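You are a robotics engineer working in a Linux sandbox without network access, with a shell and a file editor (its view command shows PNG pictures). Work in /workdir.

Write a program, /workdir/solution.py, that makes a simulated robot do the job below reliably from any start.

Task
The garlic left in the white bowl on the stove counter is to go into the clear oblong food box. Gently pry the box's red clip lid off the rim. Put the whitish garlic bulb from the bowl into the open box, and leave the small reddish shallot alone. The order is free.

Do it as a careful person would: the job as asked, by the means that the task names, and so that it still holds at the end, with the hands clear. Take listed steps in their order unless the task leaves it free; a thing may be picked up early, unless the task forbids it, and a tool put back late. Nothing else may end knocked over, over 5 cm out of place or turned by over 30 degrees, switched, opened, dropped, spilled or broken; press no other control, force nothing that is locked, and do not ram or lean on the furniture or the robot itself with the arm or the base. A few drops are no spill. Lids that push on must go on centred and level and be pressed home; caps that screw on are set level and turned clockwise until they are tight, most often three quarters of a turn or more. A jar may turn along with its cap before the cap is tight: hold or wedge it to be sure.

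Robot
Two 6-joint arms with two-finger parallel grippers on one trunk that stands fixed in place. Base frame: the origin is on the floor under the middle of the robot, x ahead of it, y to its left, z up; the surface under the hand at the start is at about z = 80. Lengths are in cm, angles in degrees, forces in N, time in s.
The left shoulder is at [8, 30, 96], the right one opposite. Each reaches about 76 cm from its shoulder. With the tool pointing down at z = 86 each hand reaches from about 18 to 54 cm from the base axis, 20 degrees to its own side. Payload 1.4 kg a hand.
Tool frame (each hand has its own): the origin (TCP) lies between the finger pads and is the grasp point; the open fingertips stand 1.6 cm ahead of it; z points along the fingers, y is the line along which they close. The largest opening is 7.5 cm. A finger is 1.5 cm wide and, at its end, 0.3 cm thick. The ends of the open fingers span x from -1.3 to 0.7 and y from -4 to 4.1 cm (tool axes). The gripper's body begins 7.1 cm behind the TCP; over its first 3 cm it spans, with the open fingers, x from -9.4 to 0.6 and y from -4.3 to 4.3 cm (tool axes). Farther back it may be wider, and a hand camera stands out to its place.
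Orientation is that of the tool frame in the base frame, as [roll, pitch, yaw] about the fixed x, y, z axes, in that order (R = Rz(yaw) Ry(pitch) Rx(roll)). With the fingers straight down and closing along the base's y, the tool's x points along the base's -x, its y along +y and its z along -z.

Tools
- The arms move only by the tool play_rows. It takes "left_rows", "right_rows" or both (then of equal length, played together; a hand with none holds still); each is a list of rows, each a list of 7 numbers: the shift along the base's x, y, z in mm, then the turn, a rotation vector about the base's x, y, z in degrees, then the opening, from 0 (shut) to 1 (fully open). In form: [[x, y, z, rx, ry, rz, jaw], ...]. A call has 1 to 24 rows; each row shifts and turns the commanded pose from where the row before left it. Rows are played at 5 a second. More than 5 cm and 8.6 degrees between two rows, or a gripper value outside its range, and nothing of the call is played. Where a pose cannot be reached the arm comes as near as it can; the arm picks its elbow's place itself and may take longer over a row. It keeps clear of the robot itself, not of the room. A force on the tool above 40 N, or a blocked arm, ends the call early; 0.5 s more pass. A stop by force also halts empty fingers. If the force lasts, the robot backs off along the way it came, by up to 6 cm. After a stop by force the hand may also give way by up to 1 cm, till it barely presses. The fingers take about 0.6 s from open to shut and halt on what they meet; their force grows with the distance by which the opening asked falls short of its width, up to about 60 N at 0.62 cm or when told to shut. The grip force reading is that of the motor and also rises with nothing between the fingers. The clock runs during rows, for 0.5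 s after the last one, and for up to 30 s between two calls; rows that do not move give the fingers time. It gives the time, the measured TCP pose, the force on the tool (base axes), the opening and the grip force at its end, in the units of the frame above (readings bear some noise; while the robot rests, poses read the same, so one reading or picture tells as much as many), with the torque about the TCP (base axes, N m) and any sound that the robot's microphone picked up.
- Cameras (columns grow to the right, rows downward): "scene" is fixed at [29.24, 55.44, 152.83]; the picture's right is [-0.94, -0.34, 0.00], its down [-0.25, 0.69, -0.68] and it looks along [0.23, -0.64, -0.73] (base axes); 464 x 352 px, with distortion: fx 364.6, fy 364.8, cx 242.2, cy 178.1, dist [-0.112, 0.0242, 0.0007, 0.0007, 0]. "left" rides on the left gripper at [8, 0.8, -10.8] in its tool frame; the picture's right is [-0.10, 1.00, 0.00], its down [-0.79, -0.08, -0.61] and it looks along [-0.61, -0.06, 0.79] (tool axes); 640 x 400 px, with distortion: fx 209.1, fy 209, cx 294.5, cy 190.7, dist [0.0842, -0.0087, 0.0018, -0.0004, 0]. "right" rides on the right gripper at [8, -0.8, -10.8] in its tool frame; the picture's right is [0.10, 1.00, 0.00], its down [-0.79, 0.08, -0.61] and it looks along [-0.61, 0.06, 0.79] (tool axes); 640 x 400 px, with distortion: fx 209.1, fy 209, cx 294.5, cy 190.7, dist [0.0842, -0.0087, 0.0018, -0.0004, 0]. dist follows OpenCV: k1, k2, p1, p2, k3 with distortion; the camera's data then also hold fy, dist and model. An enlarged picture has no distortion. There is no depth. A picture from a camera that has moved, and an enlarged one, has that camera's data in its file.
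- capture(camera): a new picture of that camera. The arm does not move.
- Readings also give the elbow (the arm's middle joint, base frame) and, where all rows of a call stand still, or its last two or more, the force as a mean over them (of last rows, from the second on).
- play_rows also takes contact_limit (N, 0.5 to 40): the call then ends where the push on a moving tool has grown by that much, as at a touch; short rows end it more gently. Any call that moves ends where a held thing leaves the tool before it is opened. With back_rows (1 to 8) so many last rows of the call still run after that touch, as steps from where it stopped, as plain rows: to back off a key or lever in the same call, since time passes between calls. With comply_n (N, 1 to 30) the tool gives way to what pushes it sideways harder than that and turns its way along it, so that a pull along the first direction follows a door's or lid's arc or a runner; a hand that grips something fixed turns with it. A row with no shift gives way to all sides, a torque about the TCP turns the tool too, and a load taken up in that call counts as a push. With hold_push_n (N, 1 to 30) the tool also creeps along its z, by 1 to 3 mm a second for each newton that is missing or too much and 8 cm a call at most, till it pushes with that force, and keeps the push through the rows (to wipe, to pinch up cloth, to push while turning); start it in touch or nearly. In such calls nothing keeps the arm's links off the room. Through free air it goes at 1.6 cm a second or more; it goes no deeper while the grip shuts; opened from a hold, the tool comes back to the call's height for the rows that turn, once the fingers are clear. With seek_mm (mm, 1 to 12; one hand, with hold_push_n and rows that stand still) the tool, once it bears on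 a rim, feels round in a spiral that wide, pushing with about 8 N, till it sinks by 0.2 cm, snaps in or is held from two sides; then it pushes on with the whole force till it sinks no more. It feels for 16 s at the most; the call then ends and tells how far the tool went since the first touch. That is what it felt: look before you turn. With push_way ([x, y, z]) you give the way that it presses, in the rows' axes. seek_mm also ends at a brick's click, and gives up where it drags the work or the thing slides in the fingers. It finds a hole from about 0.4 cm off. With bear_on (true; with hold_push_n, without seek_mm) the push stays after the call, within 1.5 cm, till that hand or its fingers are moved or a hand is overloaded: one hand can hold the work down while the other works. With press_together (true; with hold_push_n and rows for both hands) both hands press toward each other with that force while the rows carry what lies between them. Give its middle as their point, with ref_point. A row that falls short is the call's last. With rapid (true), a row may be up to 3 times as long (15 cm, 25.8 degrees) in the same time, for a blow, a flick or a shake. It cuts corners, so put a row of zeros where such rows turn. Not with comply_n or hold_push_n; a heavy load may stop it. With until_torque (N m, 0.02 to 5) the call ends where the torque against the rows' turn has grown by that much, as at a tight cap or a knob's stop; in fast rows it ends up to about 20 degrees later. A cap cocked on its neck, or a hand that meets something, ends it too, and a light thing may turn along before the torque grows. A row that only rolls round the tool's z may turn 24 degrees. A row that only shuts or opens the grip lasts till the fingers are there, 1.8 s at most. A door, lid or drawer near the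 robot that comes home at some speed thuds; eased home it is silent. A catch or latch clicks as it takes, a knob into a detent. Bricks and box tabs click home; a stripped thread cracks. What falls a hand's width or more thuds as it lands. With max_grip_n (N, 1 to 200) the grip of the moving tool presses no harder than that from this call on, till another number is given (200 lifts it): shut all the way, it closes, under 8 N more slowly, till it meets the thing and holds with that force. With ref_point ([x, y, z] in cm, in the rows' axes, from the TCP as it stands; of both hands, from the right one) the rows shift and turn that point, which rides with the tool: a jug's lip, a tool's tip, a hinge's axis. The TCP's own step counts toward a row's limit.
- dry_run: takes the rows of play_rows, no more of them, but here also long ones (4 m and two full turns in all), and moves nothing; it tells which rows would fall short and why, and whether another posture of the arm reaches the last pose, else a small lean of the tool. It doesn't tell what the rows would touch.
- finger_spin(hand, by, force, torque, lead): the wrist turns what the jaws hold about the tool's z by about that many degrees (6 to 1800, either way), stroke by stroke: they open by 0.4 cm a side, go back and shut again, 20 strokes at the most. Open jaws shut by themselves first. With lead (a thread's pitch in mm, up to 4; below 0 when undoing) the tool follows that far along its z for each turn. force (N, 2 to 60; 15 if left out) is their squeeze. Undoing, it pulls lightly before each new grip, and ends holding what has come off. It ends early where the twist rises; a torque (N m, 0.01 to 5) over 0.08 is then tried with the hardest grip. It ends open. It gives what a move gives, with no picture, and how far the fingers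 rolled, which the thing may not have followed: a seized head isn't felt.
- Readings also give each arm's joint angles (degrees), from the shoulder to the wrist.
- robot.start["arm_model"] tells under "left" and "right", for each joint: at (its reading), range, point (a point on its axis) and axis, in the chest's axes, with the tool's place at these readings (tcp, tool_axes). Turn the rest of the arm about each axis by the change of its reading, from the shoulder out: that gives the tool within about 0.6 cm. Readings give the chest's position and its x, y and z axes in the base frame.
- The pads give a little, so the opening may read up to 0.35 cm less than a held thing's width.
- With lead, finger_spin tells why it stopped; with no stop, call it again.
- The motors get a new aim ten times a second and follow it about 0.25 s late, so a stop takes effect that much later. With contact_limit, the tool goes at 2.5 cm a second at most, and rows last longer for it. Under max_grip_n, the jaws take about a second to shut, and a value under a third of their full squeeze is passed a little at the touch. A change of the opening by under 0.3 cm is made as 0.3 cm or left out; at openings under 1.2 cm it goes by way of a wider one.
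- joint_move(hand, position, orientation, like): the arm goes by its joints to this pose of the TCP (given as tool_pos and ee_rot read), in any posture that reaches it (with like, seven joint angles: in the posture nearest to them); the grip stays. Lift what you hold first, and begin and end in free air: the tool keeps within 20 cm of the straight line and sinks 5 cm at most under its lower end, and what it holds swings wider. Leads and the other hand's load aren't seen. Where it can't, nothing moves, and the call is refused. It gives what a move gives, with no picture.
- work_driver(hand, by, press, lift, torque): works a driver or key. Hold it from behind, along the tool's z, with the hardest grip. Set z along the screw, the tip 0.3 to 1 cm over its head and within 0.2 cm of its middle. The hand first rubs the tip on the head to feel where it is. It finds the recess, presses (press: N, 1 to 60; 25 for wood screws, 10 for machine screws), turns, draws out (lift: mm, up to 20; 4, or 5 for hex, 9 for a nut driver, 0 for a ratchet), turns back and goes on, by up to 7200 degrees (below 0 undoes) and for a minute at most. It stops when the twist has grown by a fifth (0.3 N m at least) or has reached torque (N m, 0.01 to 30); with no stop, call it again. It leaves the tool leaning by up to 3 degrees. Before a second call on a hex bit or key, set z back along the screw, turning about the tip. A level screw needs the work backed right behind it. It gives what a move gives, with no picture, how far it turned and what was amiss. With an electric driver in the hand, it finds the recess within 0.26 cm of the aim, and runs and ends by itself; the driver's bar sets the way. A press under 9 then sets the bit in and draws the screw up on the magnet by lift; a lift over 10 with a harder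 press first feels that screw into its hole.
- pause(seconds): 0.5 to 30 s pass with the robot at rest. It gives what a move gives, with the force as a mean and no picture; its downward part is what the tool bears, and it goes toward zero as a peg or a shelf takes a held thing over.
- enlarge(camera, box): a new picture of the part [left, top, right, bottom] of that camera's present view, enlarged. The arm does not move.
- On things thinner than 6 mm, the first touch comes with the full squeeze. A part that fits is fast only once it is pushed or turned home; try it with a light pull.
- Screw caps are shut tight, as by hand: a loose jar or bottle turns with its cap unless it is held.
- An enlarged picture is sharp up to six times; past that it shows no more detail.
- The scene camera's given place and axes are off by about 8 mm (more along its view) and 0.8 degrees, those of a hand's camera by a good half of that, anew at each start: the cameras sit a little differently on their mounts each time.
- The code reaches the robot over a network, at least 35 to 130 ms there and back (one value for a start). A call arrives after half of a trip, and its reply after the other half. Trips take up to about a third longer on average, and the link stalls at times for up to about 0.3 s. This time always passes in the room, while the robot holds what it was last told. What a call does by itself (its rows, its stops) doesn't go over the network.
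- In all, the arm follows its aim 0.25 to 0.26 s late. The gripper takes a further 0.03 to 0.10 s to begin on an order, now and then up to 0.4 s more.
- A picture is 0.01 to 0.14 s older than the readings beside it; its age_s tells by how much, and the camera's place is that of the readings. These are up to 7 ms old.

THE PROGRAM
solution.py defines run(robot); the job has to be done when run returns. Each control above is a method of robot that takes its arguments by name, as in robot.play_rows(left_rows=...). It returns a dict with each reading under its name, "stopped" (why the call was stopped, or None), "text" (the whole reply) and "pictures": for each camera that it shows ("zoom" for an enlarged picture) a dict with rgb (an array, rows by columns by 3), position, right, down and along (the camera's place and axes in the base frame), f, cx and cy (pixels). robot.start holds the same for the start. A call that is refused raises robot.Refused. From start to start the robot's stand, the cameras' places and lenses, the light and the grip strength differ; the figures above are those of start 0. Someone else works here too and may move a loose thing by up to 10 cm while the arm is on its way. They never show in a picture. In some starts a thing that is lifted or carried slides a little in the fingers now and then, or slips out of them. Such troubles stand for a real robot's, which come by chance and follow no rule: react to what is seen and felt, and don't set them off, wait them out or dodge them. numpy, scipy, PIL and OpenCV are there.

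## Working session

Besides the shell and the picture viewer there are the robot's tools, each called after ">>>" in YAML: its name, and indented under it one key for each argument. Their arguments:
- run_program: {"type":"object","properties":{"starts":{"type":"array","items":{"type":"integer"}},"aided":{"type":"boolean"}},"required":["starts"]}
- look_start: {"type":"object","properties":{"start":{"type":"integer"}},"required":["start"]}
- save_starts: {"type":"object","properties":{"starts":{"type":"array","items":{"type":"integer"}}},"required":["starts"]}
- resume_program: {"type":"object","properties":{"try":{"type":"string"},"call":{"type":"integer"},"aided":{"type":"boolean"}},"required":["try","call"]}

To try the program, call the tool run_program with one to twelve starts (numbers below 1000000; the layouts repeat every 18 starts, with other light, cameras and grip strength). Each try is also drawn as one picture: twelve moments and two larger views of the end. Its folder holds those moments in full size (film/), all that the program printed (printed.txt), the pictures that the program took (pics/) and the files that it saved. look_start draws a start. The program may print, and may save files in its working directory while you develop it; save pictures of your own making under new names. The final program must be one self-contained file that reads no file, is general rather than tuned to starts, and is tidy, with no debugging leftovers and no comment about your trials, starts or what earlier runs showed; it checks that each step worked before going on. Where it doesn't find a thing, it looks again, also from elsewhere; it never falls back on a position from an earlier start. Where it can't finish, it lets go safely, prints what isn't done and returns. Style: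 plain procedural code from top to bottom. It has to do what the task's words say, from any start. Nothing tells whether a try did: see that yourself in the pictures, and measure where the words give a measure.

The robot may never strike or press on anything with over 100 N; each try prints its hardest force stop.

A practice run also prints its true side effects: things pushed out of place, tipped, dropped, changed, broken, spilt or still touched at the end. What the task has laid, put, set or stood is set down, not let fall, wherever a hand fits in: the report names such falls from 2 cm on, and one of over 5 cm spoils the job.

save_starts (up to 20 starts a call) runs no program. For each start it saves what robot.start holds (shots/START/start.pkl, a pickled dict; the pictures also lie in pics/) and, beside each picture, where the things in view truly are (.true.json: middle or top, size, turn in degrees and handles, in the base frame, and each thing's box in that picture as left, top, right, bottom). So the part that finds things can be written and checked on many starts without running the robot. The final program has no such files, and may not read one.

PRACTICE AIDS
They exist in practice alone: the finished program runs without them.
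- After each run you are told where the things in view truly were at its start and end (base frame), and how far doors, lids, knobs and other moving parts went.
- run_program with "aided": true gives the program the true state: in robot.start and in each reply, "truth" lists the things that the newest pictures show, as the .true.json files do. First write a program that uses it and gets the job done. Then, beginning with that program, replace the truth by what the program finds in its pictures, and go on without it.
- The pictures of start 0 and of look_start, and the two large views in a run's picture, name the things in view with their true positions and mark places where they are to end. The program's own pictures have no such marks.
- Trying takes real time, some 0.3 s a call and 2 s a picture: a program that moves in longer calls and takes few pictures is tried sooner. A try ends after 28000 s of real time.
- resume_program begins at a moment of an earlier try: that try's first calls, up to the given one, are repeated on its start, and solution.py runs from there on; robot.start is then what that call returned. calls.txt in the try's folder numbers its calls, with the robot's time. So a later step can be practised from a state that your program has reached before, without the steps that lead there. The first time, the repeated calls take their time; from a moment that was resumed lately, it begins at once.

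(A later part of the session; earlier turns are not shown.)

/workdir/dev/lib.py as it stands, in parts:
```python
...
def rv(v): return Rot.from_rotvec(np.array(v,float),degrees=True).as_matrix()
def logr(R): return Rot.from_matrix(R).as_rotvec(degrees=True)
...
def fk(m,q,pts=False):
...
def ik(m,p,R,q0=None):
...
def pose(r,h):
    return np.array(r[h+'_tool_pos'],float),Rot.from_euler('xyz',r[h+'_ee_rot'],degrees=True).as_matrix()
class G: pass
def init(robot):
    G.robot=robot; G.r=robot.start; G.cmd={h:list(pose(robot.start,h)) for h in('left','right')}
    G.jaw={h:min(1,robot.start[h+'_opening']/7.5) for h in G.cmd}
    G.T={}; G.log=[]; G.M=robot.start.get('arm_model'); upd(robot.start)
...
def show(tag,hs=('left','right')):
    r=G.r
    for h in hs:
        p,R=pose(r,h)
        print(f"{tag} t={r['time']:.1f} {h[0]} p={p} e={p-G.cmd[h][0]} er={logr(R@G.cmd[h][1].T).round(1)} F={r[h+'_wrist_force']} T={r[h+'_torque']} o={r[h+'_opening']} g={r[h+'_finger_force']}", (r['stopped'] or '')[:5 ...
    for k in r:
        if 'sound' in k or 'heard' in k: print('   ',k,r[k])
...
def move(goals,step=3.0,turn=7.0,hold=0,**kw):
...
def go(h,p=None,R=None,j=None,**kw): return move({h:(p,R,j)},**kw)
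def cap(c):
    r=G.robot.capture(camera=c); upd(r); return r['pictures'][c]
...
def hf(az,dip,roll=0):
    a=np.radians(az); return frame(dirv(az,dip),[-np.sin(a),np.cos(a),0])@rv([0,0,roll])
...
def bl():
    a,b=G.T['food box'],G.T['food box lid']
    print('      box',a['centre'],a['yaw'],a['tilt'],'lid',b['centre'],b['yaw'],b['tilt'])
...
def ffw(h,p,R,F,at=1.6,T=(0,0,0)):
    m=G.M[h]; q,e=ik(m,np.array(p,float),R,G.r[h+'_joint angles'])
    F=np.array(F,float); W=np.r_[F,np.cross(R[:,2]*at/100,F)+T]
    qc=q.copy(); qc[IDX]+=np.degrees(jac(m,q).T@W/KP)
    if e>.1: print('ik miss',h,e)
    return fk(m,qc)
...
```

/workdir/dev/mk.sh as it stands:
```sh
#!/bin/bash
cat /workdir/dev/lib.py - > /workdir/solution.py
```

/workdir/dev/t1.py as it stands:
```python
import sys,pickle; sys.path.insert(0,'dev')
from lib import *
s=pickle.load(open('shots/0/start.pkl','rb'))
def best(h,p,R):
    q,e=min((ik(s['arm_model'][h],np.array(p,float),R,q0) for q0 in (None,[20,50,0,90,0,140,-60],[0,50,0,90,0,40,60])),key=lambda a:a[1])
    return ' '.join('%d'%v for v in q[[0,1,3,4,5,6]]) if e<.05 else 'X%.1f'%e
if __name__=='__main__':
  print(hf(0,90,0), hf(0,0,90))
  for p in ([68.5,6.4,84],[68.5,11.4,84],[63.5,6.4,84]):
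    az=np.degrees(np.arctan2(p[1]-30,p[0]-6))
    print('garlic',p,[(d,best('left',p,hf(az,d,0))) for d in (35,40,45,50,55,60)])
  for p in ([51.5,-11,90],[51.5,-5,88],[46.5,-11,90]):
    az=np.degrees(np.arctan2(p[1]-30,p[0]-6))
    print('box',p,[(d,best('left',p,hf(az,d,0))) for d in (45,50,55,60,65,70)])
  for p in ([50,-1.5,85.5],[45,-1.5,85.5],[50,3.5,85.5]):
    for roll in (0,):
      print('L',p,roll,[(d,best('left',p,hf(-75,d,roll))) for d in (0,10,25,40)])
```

View /workdir/pics/a.png

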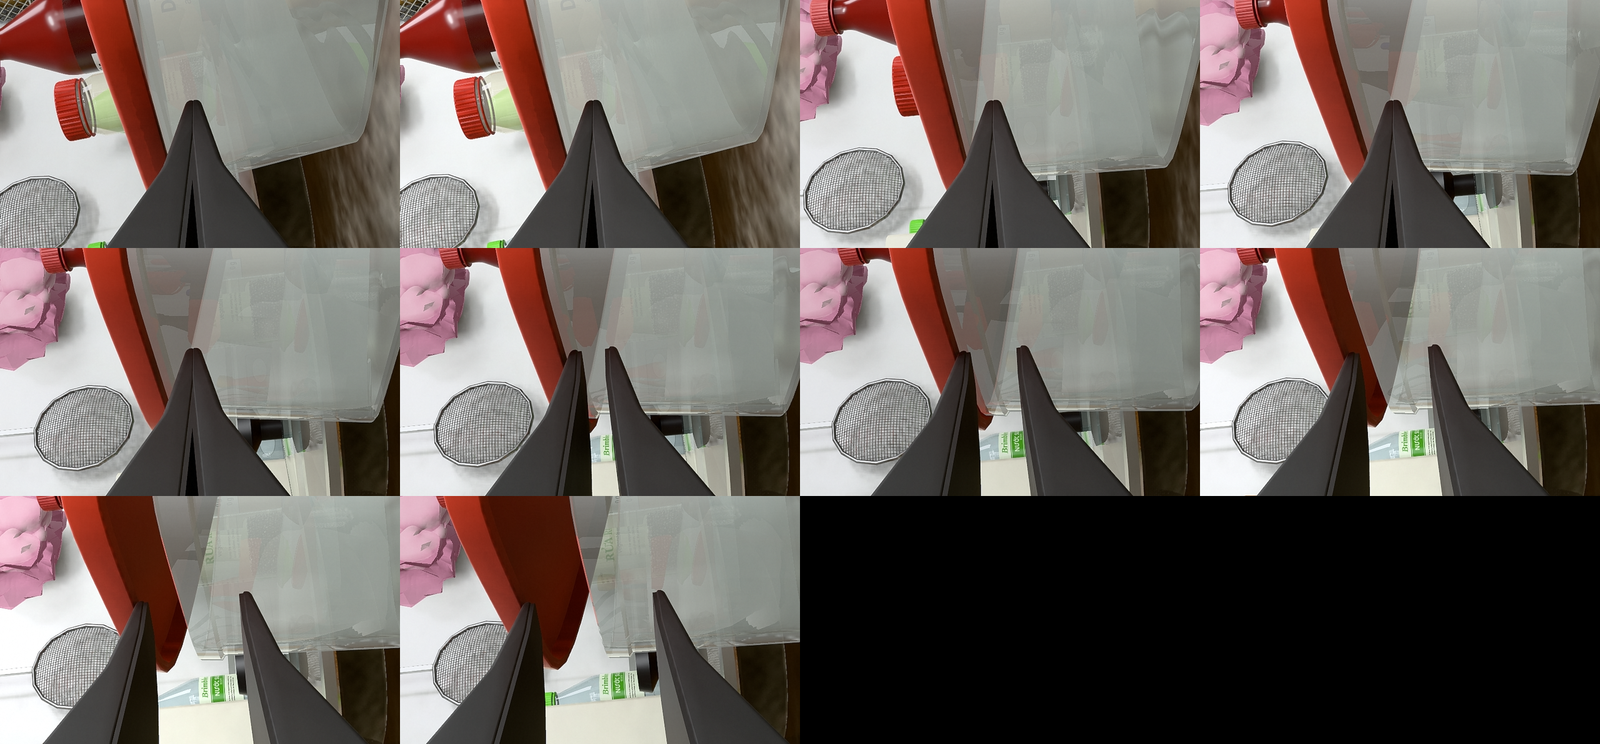

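```bash
cd /workdir; cat > /tmp/a.py <<'E'
import sys; sys.path.insert(0,'dev')
from t1 import *
for c in ([51.5,-11],[51.5,-6],[46.5,-11]):
    print(c)
    for az in (0,-15,-30):
        print(' place',az,[(d,best('left',[c[0]+1,c[1],82.5],hf(az,d,0))) for d in (42,46,50,54)])
    print('  up',[(d,best('left',[c[0]+1,c[1],91.5],hf(-15,d,0))) for d in (38,42,46,50)])
    g=[c[0]+17,c[1]+17.4]; az=np.degrees(np.arctan2(g[1]-30,g[0]-6))
    for z in (83.5,91,95):
        print(' garlic',z,[(d,best('left',[*g,z],hf(az,d,0))) for d in (30,34,38,42,46)])
    for az in (72,55,40,20):
        print(' lid',az,[(p,best('right',[*p,82.2],hf(az,22,90))) for p in ([36,-36],[40,-38],[44,-40],[34,-20])])
m=s['arm_model']['left']
q,e=ik(m,np.array([51,-0.9+3,85.2]),hf(-76,8,-90)); print(q,fk(m,q,True)[2])
print(m['range'])
E
python /tmp/a.py
```

```text
[51.5, -11]
 place 0 [(42, '47 65 48 29 123 36'), (46, '47 69 37 39 120 37'), (50, '46 80 13 55 117 38'), (54, 'X0.7')]
 place -15 [(42, '45 58 62 15 112 21'), (46, '45 61 54 24 110 22'), (50, '44 65 44 33 108 23'), (54, '44 73 26 47 106 24')]
 place -30 [(42, '43 55 68 8 99 9'), (46, '43 58 61 17 99 9'), (50, '42 62 52 26 98 9'), (54, '42 67 39 37 97 10')]
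  up [(38, '46 50 59 22 114 20'), (42, '45 54 50 32 112 21'), (46, '45 59 37 43 110 22'), (50, 'X0.2')]
 garlic 83.5 [(30, '20 60 66 -6 89 0'), (34, '20 62 59 2 89 0'), (38, '20 65 51 11 89 0'), (42, '20 69 39 23 89 0'), (46, 'X0.2')]
 garlic 91 [(30, '20 54 60 5 89 0'), (34, '20 57 51 15 89 0'), (38, '20 62 39 26 89 0'), (42, 'X0.2'), (46, 'X1.1')]
 garlic 95 [(30, '20 52 53 13 89 0'), (34, '20 57 42 24 89 0'), (38, '20 67 19 40 89 0'), (42, 'X0.9'), (46, 'X1.9')]
 lid 72 [([36, -36], '-36 53 94 70 28 -42'), ([40, -38], '-35 60 78 77 27 -40'), ([44, -40], '-34 70 57 87 27 -38'), ([34, -20], '-12 31 137 -2 22 14')]
 lid 55 [([36, -36], '-40 40 116 35 22 -14'), ([40, -38], '-38 46 104 38 22 -10'), ([44, -40], '-37 52 91 42 22 -6'), ([34, -20], '-12 29 156 -49 30 47')]
 lid 40 [([36, -36], '-42 31 137 -7 23 19'), ([40, -38], '-40 36 128 -6 23 24'), ([44, -40], '-38 41 117 -4 24 28'), ([34, -20], '-9 36 167 -82 44 66')]
 lid 20 [([36, -36], '-42 31 158 -59 34 54'), ([40, -38], '-39 34 148 -54 36 57'), ([44, -40], '-37 37 138 -48 38 59'), ([34, -20], 'X1.9')]
[51.5, -6]
 place 0 [(42, '44 54 69 17 121 33'), (46, '43 56 63 24 118 34'), (50, '42 59 56 32 115 35'), (54, '41 62 48 40 113 35')]
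 place -15 [(42, '41 50 79 6 109 18'), (46, '41 52 72 14 107 19'), (50, '40 54 65 22 106 20'), (54, '40 58 57 30 104 20')]
 place -30 [(42, '39 48 83 0 96 6'), (46, '39 50 77 9 96 6'), (50, '38 52 70 17 95 6'), (54, '38 56 62 26 95 7')]
  up [(38, '42 40 76 14 111 17'), (42, '41 43 69 22 109 18'), (46, '41 46 61 30 107 19'), (50, '40 50 52 39 106 20')]
 garlic 83.5 [(30, '16 56 73 -10 89 0'), (34, '16 57 67 -1 89 0'), (38, '16 60 60 7 89 0'), (42, '16 63 52 16 89 0'), (46, '16 68 39 27 89 0')]
 garlic 91 [(30, '16 49 68 1 89 0'), (34, '16 52 60 10 89 0'), (38, '16 55 51 20 89 0'), (42, '16 61 38 31 89 0'), (46, 'X0.2')]
 garlic 95 [(30, '16 47 62 9 89 0'), (34, '16 51 53 19 89 0'), (38, '16 55 42 29 89 0'), (42, '16 69 13 48 89 0'), (46, 'X1.0')]
 lid 72 [([36, -36], '-36 53 94 70 28 -42'), ([40, -38], '-35 60 78 77 27 -40'), ([44, -40], '-34 70 57 87 27 -38'), ([34, -20], '-12 31 137 -2 22 14')]
 lid 55 [([36, -36], '-40 40 116 35 22 -14'), ([40, -38], '-38 46 104 38 22 -10'), ([44, -40], '-37 52 91 42 22 -6'), ([34, -20], '-12 29 156 -49 30 47')]
 lid 40 [([36, -36], '-42 31 137 -7 23 19'), ([40, -38], '-40 36 128 -6 23 24'), ([44, -40], '-38 41 117 -4 24 28'), ([34, -20], '-9 36 167 -82 44 66')]
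 lid 20 [([36, -36], '-42 31 158 -59 34 54'), ([40, -38], '-39 34 148 -54 36 57'), ([44, -40], '-37 37 138 -48 38 59'), ([34, -20], 'X1.9')]
[46.5, -11]
 place 0 [(42, '51 55 65 23 125 40'), (46, '51 58 59 30 122 41'), (50, '50 60 52 38 119 42'), (54, '49 64 44 45 116 43')]
 place -15 [(42, '49 50 77 9 115 25'), (46, '49 52 71 17 113 26'), (50, '48 55 64 25 110 27'), (54, '47 58 57 33 108 27')]
 place -30 [(42, '47 47 83 1 102 11'), (46, '47 49 77 9 101 12'), (50, '46 52 70 18 100 12'), (54, '46 55 63 26 99 13')]
  up [(38, '50 41 74 17 117 23'), (42, '49 44 67 25 115 25'), (46, '49 47 59 34 113 26'), (50, '48 51 50 42 110 27')]
 garlic 83.5 [(30, '22 50 86 -16 89 0'), (34, '22 51 81 -8 89 0'), (38, '22 52 75 0 89 0'), (42, '22 54 68 8 89 0'), (46, '22 57 61 17 89 0')]
 garlic 91 [(30, '22 42 81 -3 89 0'), (34, '22 44 75 4 89 0'), (38, '22 46 68 13 89 0'), (42, '22 49 60 22 89 0'), (46, '22 54 49 31 89 0')]
 garlic 95 [(30, '22 39 76 3 89 0'), (34, '22 42 69 12 89 0'), (38, '22 45 61 21 89 0'), (42, '22 49 51 30 89 0'), (46, '22 55 37 42 89 0')]
 lid 72 [([36, -36], '-36 53 94 70 28 -42'), ([40, -38], '-35 60 78 77 27 -40'), ([44, -40], '-34 70 57 87 27 -38'), ([34, -20], '-12 31 137 -2 22 14')]
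 lid 55 [([36, -36], '-40 40 116 35 22 -14'), ([40, -38], '-38 46 104 38 22 -10'), ([44, -40], '-37 52 91 42 22 -6'), ([34, -20], '-12 29 156 -49 30 47')]
 lid 40 [([36, -36], '-42 31 137 -7 23 19'), ([40, -38], '-40 36 128 -6 23 24'), ([44, -40], '-38 41 117 -4 24 28'), ([34, -20], '-9 36 167 -82 44 66')]
 lid 20 [([36, -36], '-42 31 158 -59 34 54'), ([40, -38], '-39 34 148 -54 36 57'), ([44, -40], '-37 37 138 -48 38 59'), ([34, -20], 'X1.9')]
[ 13.49  58.22   0.    98.92 -50.21  28.53  75.02] [[  6.    30.    91.91]
 [  7.94  29.53  96.  ]
 [  7.94  29.53  96.  ]
 [ 29.77  24.3  109.9 ]
 [ 44.4   20.79  89.66]
 [ 52.4   18.88  91.29]
 [ 52.13  15.75  87.02]]
[[-148.0, 173.0], [-88.0, 118.0], [0.0, 0.0], [2.0, 175.0], [-88.0, 88.0], [2.0, 178.0], [-118.0, 118.0]]
```

```bash
cd /workdir; cat >> dev/lib.py <<'E'
def settle(h,p,R=None,j=None,**kw):
    p=np.array(p,float); R=G.cmd[h][1] if R is None else R
    go(h,p,R,j,**kw); q,Q=pose(G.r,h)
    if np.linalg.norm(q-p)>.25: go(h,p+(p-q)*.9,rv(logr(R@Q.T)*.7)@R)
G.pics=[]
def shot(c,tag):
    p=cap(c); G.pics.append((tag,c,p,{k:v for k,v in G.r.items() if k not in('pictures','truth')},dict(G.T))); return p
def save():
    pickle.dump(G.pics,open('pics.pkl','wb'))
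E
dev/mk.sh <<'E'
def C(n): return np.array(G.T[n]['centre'])
def run(robot):
    init(robot)
    try: job(robot)
    finally: save()
def job(robot):
    c=C('food box lid')
    move({'right':([40,-30,95],None,None),'left':([40,25,96],None,None)})
    move({'right':([43,-26,94],hf(45,15,90),None),'left':([46,12,96],hf(-60,15,-90),0)})
    shot('scene','clear')
    R=hf(72,3,90); z=R[:,2]; RL=hf(-76,8,-90)
    move({'right':(c+[-2.5,-14,7],hf(65,15,90),.45),'left':(c+[-2,14,7],hf(-70,15,-90),0)})
    shot('right','high'); shot('left','high')
    c=C('food box lid'); E=c+[-0.5,-8.45,-.2]
    settle('right',E-z*4.5,R,0.45); shot('right','near')
    c=C('food box lid'); E=c+[-0.5,-8.45,-.2]
    go('right',G.cmd['right'][0]+(E-z*0.3-pose(G.r,'right')[0]),step=1); shot('right','in')
    go('right',j=0,hold=3,max_grip_n=30); bl(); shot('right','pinch')
    c=C('food box lid')
    W=c+[-.5,7.8,-1.3]
    settle('left',W+[0,3,0]-RL[:,2]*1.6,RL); shot('left','near'); go('left',G.cmd['left'][0]+[0,-2.4,0],step=1); shot('left','touch')
    w={h:pose(G.r,h) for h in G.cmd}
    def sq(N,j,**kw):
        return move({'left':(*ffw('left',*w['left'],[0,-N,0]),j),'right':(*ffw('right',*w['right'],[0,N,-1]),0)},step=1,turn=2,**kw)
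    sq(6,0)
    w['left']=(w['left'][0]+[0,-.5,3.5],hf(-76,-1,-90))
    sq(7,0); sq(9,0); bl(); shot('left','tilt')
    for i,N in enumerate((9,9,9,12,15,18,21,24)):
        j=(i+1)*.044
        r=sq(N,j,hold=1)
        if r.get('heard'): break
    print('POP',r.get('heard'),N,r['left_opening'],r['left_wrist_force']); bl(); shot('left','pop')
    sq(9,j+.1)
    w['left']=(w['left'][0]+[0,.3,-2.8],hf(-76,7,-90))
    sq(5,j+.1); bl(); shot('left','down')
    sq(0,j+.1)
    go('left',w['left'][0]+[-.7,4,1]); go('left',w['left'][0]+[-3,8,9],hf(-65,15,-90)); bl()
    go('right',w['right'][0]+[0,0,3.5],hf(72,0,90),step=1); bl(); shot('left','lidup'); shot('right','lidup')
    go('right',w['right'][0]+[-8,-19,3.5],hf(60,0,90)); bl()
    P=w['right'][0]+[-8,-19,0]
    go('right',[*P[:2],87.3],hf(60,20,90),step=1,turn=4); bl()
    go('right',[*P[:2],82.6],hf(60,20,90),step=1,max_grip_n=10); bl(); show('lid',['right']); shot('right','lay')
    go('right',j=.25,hold=2,max_grip_n=200); z=G.cmd['right'][1][:,2]
    go('right',G.cmd['right'][0]-z*4,step=1); go('right',G.cmd['right'][0]+[0,0,10]); bl(); shot('right','laid'); shot('scene','laid')
    g=C('garlic bulb'); az=np.degrees(np.arctan2(g[1]-30,g[0]-6))
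    go('left',[52,8,97],hf(az-10,35,0),.9); shot('left','far')
    settle('left',g+[-2,.7,10],hf(az,36,0)); shot('left','above')
    g=C('garlic bulb'); R=hf(az,41,0); z=R[:,2]
    settle('left',g-z*4+[0,0,3],R); shot('left','close')
    go('left',G.cmd['left'][0]+z*3.7-[0,0,2.8],step=1); show('grasp',['left'])
    go('left',j=0,hold=5,max_grip_n=15); show('grasp',['left']); print(g,C('garlic bulb'),C('serving bowl')); shot('left','grasp')
    zg=pose(G.r,'left')[0][2]
    go('left',G.cmd['left'][0]+[-2,.7,8],hf(az,38,0),step=1.5); shot('left','lifted'); shot('scene','lifted')
    b=C('food box'); R=hf(-15,45,0)
    settle('left',[b[0]+.9,b[1]-.2,91.5],R); shot('left','overbox')
    go('left',G.cmd['left'][0]+[0,0,zg-1.1-91.5],hf(-15,49,0),step=1.5); show('put',['left']); print(C('garlic bulb'),C('food box')); shot('left','put')
    go('left',j=G.r['left_opening']/7.5+.15,hold=2,max_grip_n=200)
    go('left',G.cmd['left'][0]+[-1,0,10],hf(-15,44,0),step=1.5); shot('left','after'); go('left',[42,8,97]); shot('scene','end'); print(C('garlic bulb'),C('food box'))
E
```

```text
(no output)
```

>>> run_program:
  starts: [2,0,1]
  aided: true

```text
start 2: the program ran to its end; ended at 68 s after 69 calls; force stops 0; side effects: none; picture: runs/019_start2/film.png
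truly, at the start (base frame, cm): food box middle [51.5, -11.0, 83.4], turned -90.0 degrees; garlic bulb middle [68.5, 6.4, 83.5], turned -90.0 degrees; shallot middle [47.5, 25.0, 81.7], turned -90.0 degrees; food box lid middle [51.5, -11.0, 86.6], turned -90.0 degrees; tomato sauce bottle middle [63.0, 31.2, 91.8], turned -90.0 degrees; sugar jar middle [68.0, 20.5, 90.7], turned -90.0 degrees; annatto oil bottle middle [71.0, -33.5, 91.8], turned -90.0 degrees; sugar jar lid middle [68.0, 20.5, 100.5], turned -90.0 degrees; stock powder jar middle [74.0, 35.8, 91.2], turned -90.0 degrees; pan lid middle [71.5, -13.6, 85.6], turned -90.0 degrees; brown plate middle [71.5, -13.6, 81.7], turned -90.0 degrees; stock powder jar lid middle [74.0, 35.8, 101.5], turned -90.0 degrees; serving bowl middle [68.5, 6.4, 83.6], turned -90.0 degrees; hob right zone button middle [65.0, 64.0, 86.0], slid to -0.0 (shut 0.0, open 0.2)
truly, at the end (base frame, cm): food box middle [51.6, -10.1, 83.4], turned -89.0 degrees; garlic bulb middle [67.2, 6.7, 83.5], turned -89.0 degrees; food box lid middle [50.0, -22.7, 84.3], turned -102.0 degrees; shallot middle [47.5, 25.0, 81.7], turned -90.0 degrees; annatto oil bottle middle [71.0, -33.5, 91.8], turned -90.0 degrees; sugar jar lid middle [68.0, 20.5, 100.5], turned -90.0 degrees; sugar jar middle [68.0, 20.5, 90.7], turned -90.0 degrees; serving bowl middle [68.4, 6.4, 83.6], turned -89.0 degrees; tomato sauce bottle middle [63.0, 31.2, 91.8], turned -90.0 degrees; pan lid middle [71.5, -13.6, 85.6], turned -90.0 degrees; brown plate middle [71.5, -13.6, 81.7], turned -90.0 degrees; salt jar middle [86.0, -39.3, 89.9], turned -90.0 degrees; stock powder jar lid middle [74.0, 35.8, 101.5], turned -90.0 degrees; stock powder jar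 middle [74.0, 35.8, 91.2], turned -90.0 degrees
truly, parts that move: hob right zone button slides from 0 (shut) to 2 (open) mm: -0 at the start, -0 to -0 on the way, -0 at the end
      box [51.5, -10.8, 83.5] -90.0 0 lid [51.6, -10.8, 86.7] -90.0 0
      box [51.7, -10.8, 84.6] -91.0 8 lid [51.8, -11.2, 87.8] -91.0 8
   > heard: pop
POP pop 12 1.33 [-1.4, 12.9, -0.5]
      box [51.8, -10.8, 84.4] -91.0 7 lid [51.8, -11.2, 87.9] -91.0 8
      box [51.7, -10.9, 83.4] -92.0 0 lid [51.6, -10.9, 87.5] -91.0 7
      box [51.6, -10.1, 83.4] -89.0 0 lid [51.7, -10.9, 87.5] -91.0 6
      box [51.6, -10.1, 83.4] -89.0 0 lid [51.9, -10.9, 90.8] -92.0 8
   > right hand out of reach, approached as far as the arm can: row 4 (row 4: joint 5 at its end (1 is at the shoulder); short by 2.7 cm and 1.0 degrees)
      box [51.6, -10.1, 83.4] -89.0 0 lid [49.2, -19.1, 89.1] -97.0 9
   > right hand out of reach, approached as far as the arm can: row 1 (row 1: joint 5 at its end (1 is at the shoulder); short by 0.7 cm and 1.0 degrees)
      box [51.6, -10.1, 83.4] -89.0 0 lid [49.0, -19.0, 88.7] -97.0 9
   > right hand out of reach, approached as far as the arm can: row 1 (row 1: joint 5 at its end (1 is at the shoulder); short by 0.8 cm and 1.0 degrees)
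      box [51.6, -10.1, 83.4] -89.0 0 lid [49.1, -19.2, 88.5] -97.0 9
lid t=36.1 r p=[ 47.4  -28.43  89.55] e=[0. 0. 0.] er=[0. 0. 0.] F=[2.6, 0.0, -2.7] T=[-0.03, 0.02, 0.0] o=0.91 g=10.5 reach
   > right hand out of reach, approached as far as the arm can: row 1 (row 1: joint 5 at its end (1 is at the shoulder); short by 1.0 cm and 0.0 degrees)
      box [51.6, -10.1, 83.4] -89.0 0 lid [50.0, -22.7, 84.3] -102.0 27
grasp t=49.9 l p=[68.7   6.52 84.67] e=[ 0.58 -0.24  1.79] er=[-0.8 -2.2  0.1] F=[-14.3, 5.9, 1.3] T=[-0.07, 0.02, -0.03] o=6.71 g=0.2 
grasp t=53.7 l p=[68.49  6.59 83.7 ] e=[ 0.37 -0.17  0.82] er=[-0.4 -1.3  0.3] F=[5.1, -2.3, 0.8] T=[0.05, 0.15, -0.01] o=4.11 g=14.5 
[68.5  6.4 83.5] [68.4  6.1 83.5] [68.5  6.4 83.6]
put t=61.7 l p=[ 52.4  -10.41  83.26] e=[ 0.05 -0.02  0.87] er=[ 0.  -0.5 -0.1] F=[0.0, -0.1, 0.7] T=[0.1, 0.0, -0.05] o=0.08 g=0.1 
[67.2  6.7 83.5] [ 51.6 -10.1  83.4]
[67.2  6.7 83.5] [ 51.6 -10.1  83.4]

start 0: the program ran to its end; ended at 60 s after 65 calls; force stops 0; side effects: none; picture: runs/019_start0/film.png
truly, at the start (base frame, cm): food box middle [51.5, -6.0, 83.4], turned -90.0 degrees; garlic bulb middle [68.5, 11.4, 83.5], turned -90.0 degrees; shallot middle [47.5, 30.0, 81.7], turned -90.0 degrees; tomato sauce bottle middle [63.0, 36.2, 91.8], turned -90.0 degrees; food box lid middle [51.5, -6.0, 86.6], turned -90.0 degrees; sugar jar middle [68.0, 25.5, 90.7], turned -90.0 degrees; sugar jar lid middle [68.0, 25.5, 100.5], turned -90.0 degrees; annatto oil bottle middle [71.0, -28.5, 91.8], turned -90.0 degrees; serving bowl middle [68.5, 11.4, 83.6], turned -90.0 degrees; stock powder jar middle [74.0, 40.8, 91.2], turned -90.0 degrees; stock powder jar lid middle [74.0, 40.8, 101.5],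 turned -90.0 degrees; pan lid middle [71.5, -8.6, 85.6], turned -90.0 degrees; brown plate middle [71.5, -8.6, 81.7], turned -90.0 degrees
truly, at the end (base frame, cm): food box middle [51.4, -5.5, 83.4], turned -89.0 degrees; garlic bulb middle [51.9, -6.3, 82.5], turned -86.0 degrees; food box lid middle [46.9, -21.2, 80.5], turned -111.0 degrees; shallot middle [47.5, 30.0, 81.7], turned -90.0 degrees; annatto oil bottle middle [71.0, -28.5, 91.8], turned -90.0 degrees; serving bowl middle [68.5, 11.4, 83.6], turned -90.0 degrees; sugar jar lid middle [68.0, 25.5, 100.5], turned -90.0 degrees; sugar jar middle [68.0, 25.5, 90.7], turned -90.0 degrees; pan lid middle [71.5, -8.6, 85.6], turned -90.0 degrees; tomato sauce bottle middle [63.0, 36.2, 91.8], turned -90.0 degrees; brown plate middle [71.5, -8.6, 81.7], turned -90.0 degrees; salt jar lid middle [86.0, -34.3, 99.0], turned -90.0 degrees; salt jar middle [86.0, -34.3, 89.9], turned -90.0 degrees
      box [51.6, -5.5, 83.5] -90.0 1 lid [51.6, -5.4, 86.7] -90.0 1
      box [51.5, -5.0, 84.9] -90.0 7 lid [51.5, -5.4, 88.2] -90.0 7
   > heard: pop
POP pop 9 0.42 [-1.4, 8.6, -0.1]
      box [51.4, -4.9, 84.7] -89.0 11 lid [51.5, -5.5, 88.2] -90.0 9
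      box [51.5, -5.4, 83.4] -89.0 0 lid [51.6, -5.4, 87.9] -90.0 8
      box [51.5, -5.4, 83.4] -89.0 0 lid [51.6, -5.4, 87.6] -91.0 7
      box [51.5, -5.4, 83.4] -89.0 0 lid [51.4, -5.5, 90.9] -91.0 10
   > right hand out of reach, approached as far as the arm can: row 6 (row 6: joint 5 at its end (1 is at the shoulder); short by 1.1 cm and 0.0 degrees)
      box [51.5, -5.4, 83.4] -89.0 0 lid [46.8, -20.7, 91.1] -101.0 10
   > right hand out of reach, approached as far as the arm can: row 1 (row 1: joint 5 at its end (1 is at the shoulder); short by 0.8 cm and 3.0 degrees)
      box [51.5, -5.4, 83.4] -89.0 0 lid [46.5, -20.6, 90.6] -101.0 11
   > right hand out of reach, approached as far as the arm can: row 1 (row 1: joint 5 at its end (1 is at the shoulder); short by 0.9 cm and 2.0 degrees)
      box [51.5, -5.4, 83.4] -89.0 0 lid [46.4, -20.5, 91.0] -100.0 7
lid t=31.1 r p=[ 44.41 -29.89  89.37] e=[0. 0. 0.] er=[0. 0. 0.] F=[3.0, -1.2, -3.8] T=[-0.01, 0.07, -0.01] o=0.9 g=11.0 reach
   > right hand out of reach, approached as far as the arm can: row 1 (row 1: joint 5 at its end (1 is at the shoulder); short by 0.5 cm and 0.0 degrees)
      box [51.5, -5.3, 83.4] -89.0 0 lid [46.9, -21.2, 80.5] -111.0 0
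grasp t=44.5 l p=[68.24 11.54 84.11] e=[ 0.28 -0.02  1.23] er=[-0.3 -1.  -0.1] F=[-11.7, 3.9, 1.3] T=[0.0, 0.09, -0.03] o=6.76 g=0.2 
grasp t=48.1 l p=[68.24 11.53 83.7 ] e=[ 0.28 -0.03  0.82] er=[-0.3 -0.6 -0.2] F=[-1.8, -0.5, 0.9] T=[0.02, 0.06, 0.01] o=4.07 g=14.9 
[68.5 11.4 83.5] [68.4 11.  83.5] [68.5 11.4 83.6]
put t=54.9 l p=[52.33 -5.59 82.95] e=[0.05 0.03 0.79] er=[ 0.1 -0.5 -0.1] F=[0.7, 0.2, 0.5] T=[0.09, 0.05, 0.02] o=4.07 g=14.7 
[52.4 -6.2 82.7] [51.5 -5.4 83.4]
[51.9 -6.3 82.5] [51.4 -5.5 83.4]

start 1: the program ran to its end; ended at 72 s after 72 calls; force stops 0; side effects: garlic was dropped, not set down; garlic bulb was let fall 7 cm into its place; picture: runs/019_start1/film.png
truly, at the start (base frame, cm): food box middle [46.5, -11.0, 83.4], turned -90.0 degrees; garlic bulb middle [63.5, 6.4, 83.5], turned -90.0 degrees; shallot middle [42.5, 25.0, 81.7], turned -90.0 degrees; tomato sauce bottle middle [58.0, 31.2, 91.8], turned -90.0 degrees; food box lid middle [46.5, -11.0, 86.6], turned -90.0 degrees; sugar jar middle [63.0, 20.5, 90.7], turned -90.0 degrees; annatto oil bottle middle [66.0, -33.5, 91.8], turned -90.0 degrees; sugar jar lid middle [63.0, 20.5, 100.5], turned -90.0 degrees; stock powder jar middle [69.0, 35.8, 91.2], turned -90.0 degrees; pan lid middle [66.5, -13.6, 85.6], turned -90.0 degrees; brown plate middle [66.5, -13.6, 81.7], turned -90.0 degrees; stock powder jar lid middle [69.0, 35.8, 101.5], turned -90.0 degrees; serving bowl middle [63.5, 6.4, 83.6], turned -90.0 degrees; hob right zone button middle [60.0, 64.0, 86.0], slid to -0.0 (shut 0.0, open 0.2); salt jar middle [81.0, -39.3, 89.9], turned -90.0 degrees; salt jar lid middle [81.0, -39.3, 99.0], turned -90.0 degrees
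truly, at the end (base frame, cm): food box middle [44.0, -21.2, 83.4], turned -76.0 degrees; garlic bulb middle [54.1, -22.1, 82.0], turned -109.0 degrees; food box lid middle [44.0, -21.2, 86.6], turned -76.0 degrees; shallot middle [42.5, 25.0, 81.7], turned -90.0 degrees; serving bowl middle [63.5, 6.4, 83.6], turned -90.0 degrees; sugar jar middle [63.0, 20.5, 90.7], turned -90.0 degrees; annatto oil bottle middle [66.0, -33.5, 91.8], turned -90.0 degrees; sugar jar lid middle [63.0, 20.5, 100.5], turned -90.0 degrees; tomato sauce bottle middle [58.0, 31.2, 91.8], turned -90.0 degrees; pan lid middle [66.5, -13.6, 85.6], turned -90.0 degrees; brown plate middle [66.5, -13.6, 81.7], turned -90.0 degrees; stock powder jar middle [69.0, 35.8, 91.2], turned -90.0 degrees; salt jar lid middle [81.0, -39.3, 99.0], turned -90.0 degrees; stock powder jar lid middle [69.0, 35.8, 101.5], turned -90.0 degrees; salt jar middle [81.0, -39.3, 89.9], turned -90.0 degrees
truly, parts that move: hob right zone button slides from 0 (shut) to 2 (open) mm: -0 at the start, -0 to -0 on the way, -0 at the end
6.6, -10.2, 86.7] -91.0 1
      box [46.3, -9.5, 84.9] -90.0 9 lid [46.3, -10.0, 88.1] -90.0 9
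POP None 24 2.59 [-0.1, 22.9, 0.2]
      box [45.9, -9.6, 84.3] -88.0 8 lid [45.9, -10.1, 87.6] -88.0 8
      box [46.2, -10.0, 83.4] -88.0 0 lid [46.2, -10.0, 86.6] -88.0 0
      box [46.1, -9.8, 83.4] -88.0 0 lid [46.1, -9.8, 86.6] -88.0 0
      box [46.0, -9.7, 87.0] -88.0 3 lid [45.9, -9.8, 90.3] -88.0 3
   > right hand out of reach, approached as far as the arm can: row 3 (row 3: joint 5 at its end (1 is at the shoulder); short by 2.2 cm and 1.0 degrees)
      box [44.0, -15.9, 87.1] -92.0 6 lid [44.2, -16.2, 90.3] -92.0 6
   > right hand out of reach, approached as far as the arm can: row 1 (row 1: joint 5 at its end (1 is at the shoulder); short by 0.8 cm and 1.0 degrees)
      box [44.0, -16.0, 86.9] -92.0 2 lid [44.0, -16.1, 90.2] -92.0 2
   > right hand out of reach, approached as far as the arm can: row 1 (row 1: joint 5 at its end (1 is at the shoulder); short by 0.6 cm and 1.0 degrees)
      box [44.1, -16.4, 86.5] -92.0 2 lid [44.0, -16.4, 89.8] -92.0 2
lid t=40.8 r p=[ 43.05 -26.01  89.46] e=[0. 0. 0.] er=[0. 0. 0.] F=[2.4, -0.5, -3.6] T=[-0.07, 0.0, -0.02] o=0.89 g=11.1 reach
   > right hand out of reach, approached as far as the arm can: row 1 (row 1: joint 5 at its end (1 is at the shoulder); short by 0.5 cm and 0.0 degrees)
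      box [43.4, -22.2, 83.4] -86.0 0 lid [43.4, -22.2, 86.6] -86.0 0
grasp t=54.7 l p=[63.09  6.35 83.72] e=[-0.08 -0.25  0.77] er=[-0.2 -0.6 -0.3] F=[-11.4, 3.0, 0.6] T=[-0.06, -0.07, -0.03] o=6.78 g=0.0 
grasp t=58.6 l p=[63.23  6.44 83.48] e=[ 0.06 -0.16  0.53] er=[-0.2 -0.5 -0.3] F=[-3.3, 1.8, 0.3] T=[0.02, -0.02, 0.03] o=4.05 g=12.7 
[63.5  6.4 83.5] [63.4  6.1 83.5] [63.5  6.4 83.6]
   > left hand out of reach, approached as far as the arm can: row 11 (row 11: the arm is stretched; short by 2.0 cm and 1.0 degrees)
   > left hand out of reach, approached as far as the arm can: row 1 (row 1: the arm is stretched; short by 2.3 cm and 1.0 degrees)
   > left hand out of reach, approached as far as the arm can: row 7 (row 7: the arm would meet the other arm; short by 0.5 cm and 0.0 degrees)
put t=66.6 l p=[ 49.15 -19.69  89.7 ] e=[0. 0. 0.] er=[0. 0. 0.] F=[-0.2, 1.1, 9.5] T=[0.12, -0.02, -0.02] o=4.05 g=11.9 reach
[ 49.6 -20.1  89.2] [ 44.  -22.2  84.1]
   > left hand out of reach, approached as far as the arm can: row 1 (row 1: the arm is stretched; short by 0.5 cm and 0.0 degrees)
[ 54.1 -22.1  82. ] [ 44.  -21.2  83.4]
```

```bash
cd /workdir; cat > dev/v.py <<'E'
import sys,pickle,cv2,numpy as np
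# v.py cols scale run:tag:cam[:l,t,r,b] ...
cols=int(sys.argv[1]); W=int(sys.argv[2]); ims=[]
for a in sys.argv[3:]:
    a=a.split(':'); P=pickle.load(open(f'runs/{a[0]}/pics.pkl','rb'))
    for t,c,p,r,T in P:
        if t in a[1].split(',') and c==a[2]:
            im=p['rgb'][...,::-1].copy()
            if len(a)>3: l,tt,rr,b=map(int,a[3].split(',')); im=im[tt:b,l:rr]
            im=cv2.resize(im,(W,int(W*im.shape[0]/im.shape[1])),interpolation=cv2.INTER_CUBIC)
            cv2.putText(im,f'{a[0]} {t} {c}',(3,14),0,.45,(0,255,255),1); ims.append(im)
H=max(i.shape[0] for i in ims); rows=-(-len(ims)//cols); o=np.zeros((rows*H,cols*W,3),np.uint8)
for k,i in enumerate(ims): o[k//cols*H:k//cols*H+i.shape[0],k%cols*W:k%cols*W+W]=i
cv2.imwrite('pics/a.png',o)
E
head -5 runs/019_start1/printed.txt; python dev/v.py 4 400 019_start1:near,touch,tilt,pop:left:195,110,395,235 019_start0:near,touch,tilt,pop:left:195,110,395,235 019_start2:near,touch,tilt,pop:left:195,110,395,235; python - <<'E'
import pickle,sys; sys.path.insert(0,'dev')
from lib import *
M,L=pickle.load(open('runs/019_start1/log.pkl','rb'))
for r,c in L[7:24]:
    T={t['name']:t for t in r['truth']}
    print(r['time'],r['left_tool_pos'],r['left_ee_rot'],r['left_wrist_force'],r['left_opening'],r['right_opening'],T['food box']['centre'],T['food box']['tilt'])
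E
```

```text
      box [46.7, -10.3, 83.5] -91.0 1 lid [46.6, -10.2, 86.7] -91.0 1
      box [46.3, -9.5, 84.9] -90.0 9 lid [46.3, -10.0, 88.1] -90.0 9
POP None 24 2.59 [-0.1, 22.9, 0.2]
      box [45.9, -9.6, 84.3] -88.0 8 lid [45.9, -10.1, 87.6] -88.0 8
      box [46.2, -10.0, 83.4] -88.0 0 lid [46.2, -10.0, 86.6] -88.0 0
14.1 [45.64, 2.05, 85.66] [-98.1, -0.1, -165.5] [-1.9, 0.0, 2.8] 0.0 0.86 [46.7, -10.3, 83.5] 1
15.5 [45.61, -0.09, 85.98] [-97.9, 0.4, -166.2] [-2.6, 2.8, 2.5] 0.0 0.86 [46.7, -10.3, 83.5] 1
16.7 [45.34, -0.42, 86.12] [-97.7, 0.1, -166.8] [-2.2, 5.2, 1.2] 0.0 0.86 [46.5, -10.0, 83.5] 1
18.8 [45.24, -0.65, 88.69] [-90.5, -1.7, -166.2] [-1.7, 6.4, 0.8] 0.0 0.95 [46.3, -9.5, 84.8] 9
19.7 [45.2, -0.69, 88.71] [-90.5, -1.5, -166.4] [-2.5, 9.4, 2.7] 0.0 0.95 [46.3, -9.5, 84.9] 9
21.0 [45.26, -0.7, 88.92] [-90.0, -1.2, -166.5] [-1.2, 8.4, 0.2] 0.41 0.95 [46.3, -9.6, 84.8] 9
22.1 [45.26, -0.7, 88.96] [-89.9, -1.0, -166.5] [0.5, 8.8, 0.3] 0.62 0.95 [46.3, -9.6, 84.8] 9
23.1 [45.25, -0.69, 89.02] [-89.8, -0.8, -166.5] [-0.2, 8.6, -0.8] 1.03 0.95 [46.3, -9.6, 84.7] 8
24.1 [45.07, -0.75, 89.12] [-89.6, -0.7, -167.1] [-1.8, 11.9, 0.4] 1.32 0.95 [46.2, -9.6, 84.6] 8
25.2 [44.95, -0.83, 89.15] [-89.5, -0.6, -167.4] [0.5, 13.4, 0.5] 1.62 0.95 [46.1, -9.6, 84.4] 9
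26.2 [44.77, -0.88, 89.21] [-89.4, -0.5, -168.0] [-0.5, 16.8, 0.0] 2.02 0.95 [46.0, -9.6, 84.3] 8
27.3 [44.61, -0.94, 89.4] [-89.0, 0.0, -168.4] [-1.8, 20.1, 1.4] 2.3 0.95 [45.9, -9.6, 84.4] 8
28.5 [44.51, -1.0, 89.47] [-88.9, 0.1, -168.7] [-0.1, 22.9, 0.2] 2.59 0.95 [45.9, -9.6, 84.3] 8
30.1 [44.71, -0.79, 89.43] [-89.0, 0.1, -168.4] [-1.5, 8.4, 0.9] 3.38 0.95 [46.0, -9.7, 84.2] 7
31.9 [44.96, -0.7, 87.34] [-95.7, 0.3, -168.3] [0.1, 3.1, -1.8] 3.35 0.89 [46.2, -10.0, 83.4] 0
33.0 [45.39, -0.44, 86.73] [-96.9, 0.0, -166.5] [3.3, -1.8, -2.2] 3.38 0.89 [46.1, -9.7, 83.4] 0
34.1 [45.04, 3.56, 87.36] [-97.1, -0.1, -165.6] [3.1, -1.4, -3.0] 3.38 0.89 [46.1, -9.8, 83.4] 0
```

View /workdir/pics/a.png

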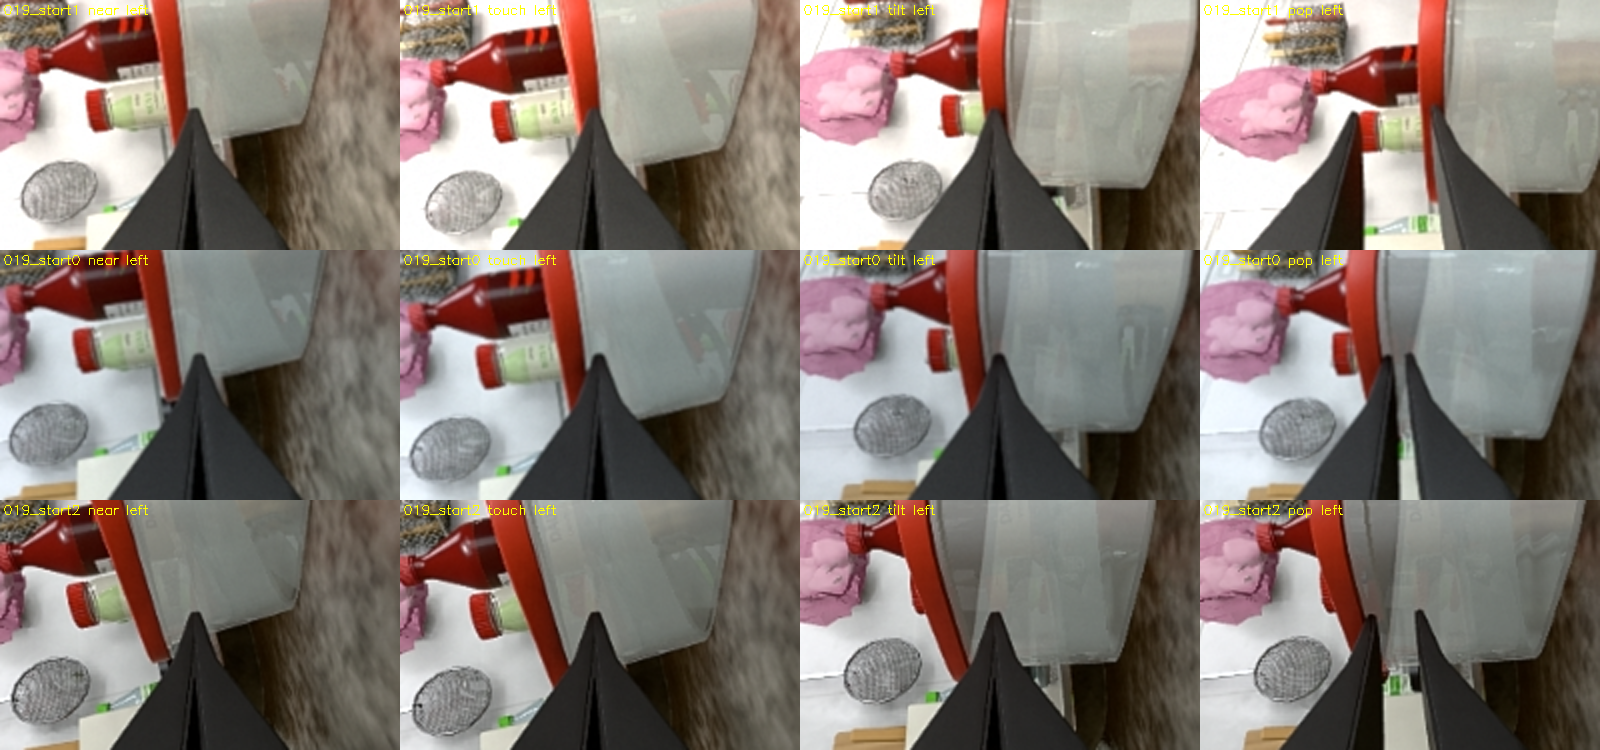

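```bash
cd /workdir; python dev/v.py 3 530 019_start2:far,above,close,grasp,lifted,overbox:left 019_start0:above,overbox,put:left
```

```text
(no output)
```

View /workdir/pics/a.png

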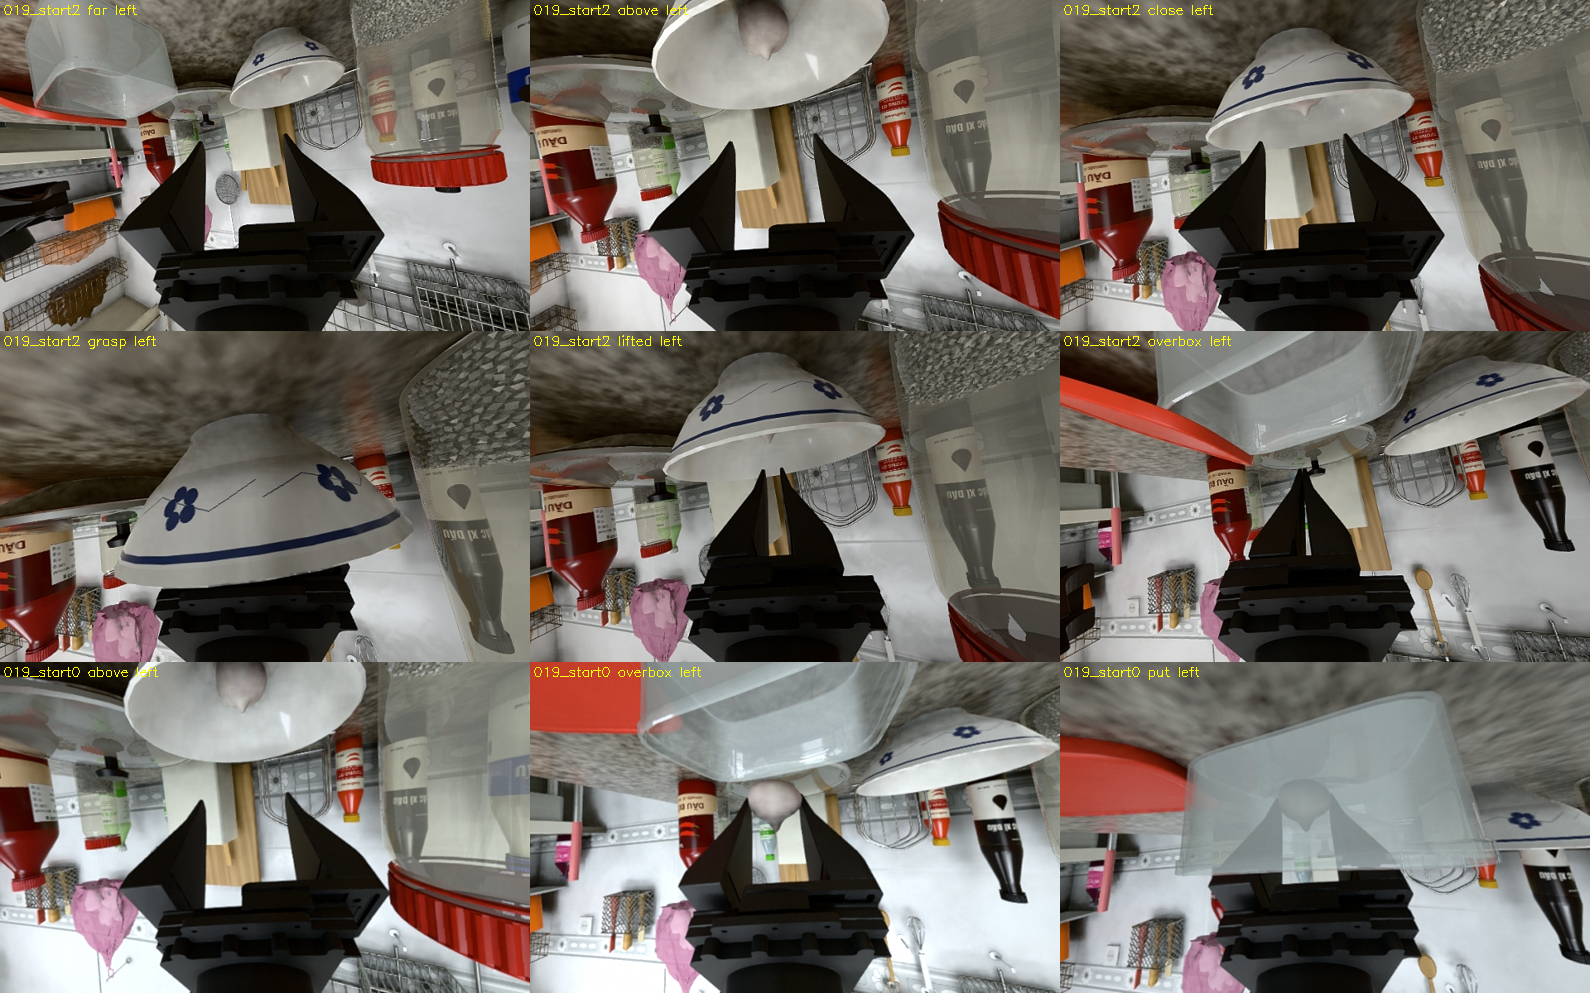

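```bash
cd /workdir; python dev/v.py 3 530 019_start2:high,near,pinch:right 019_start2:high,near:left 019_start0:lidup:left 019_start0:clear,lifted,end:scene
```

```text
(no output)
```

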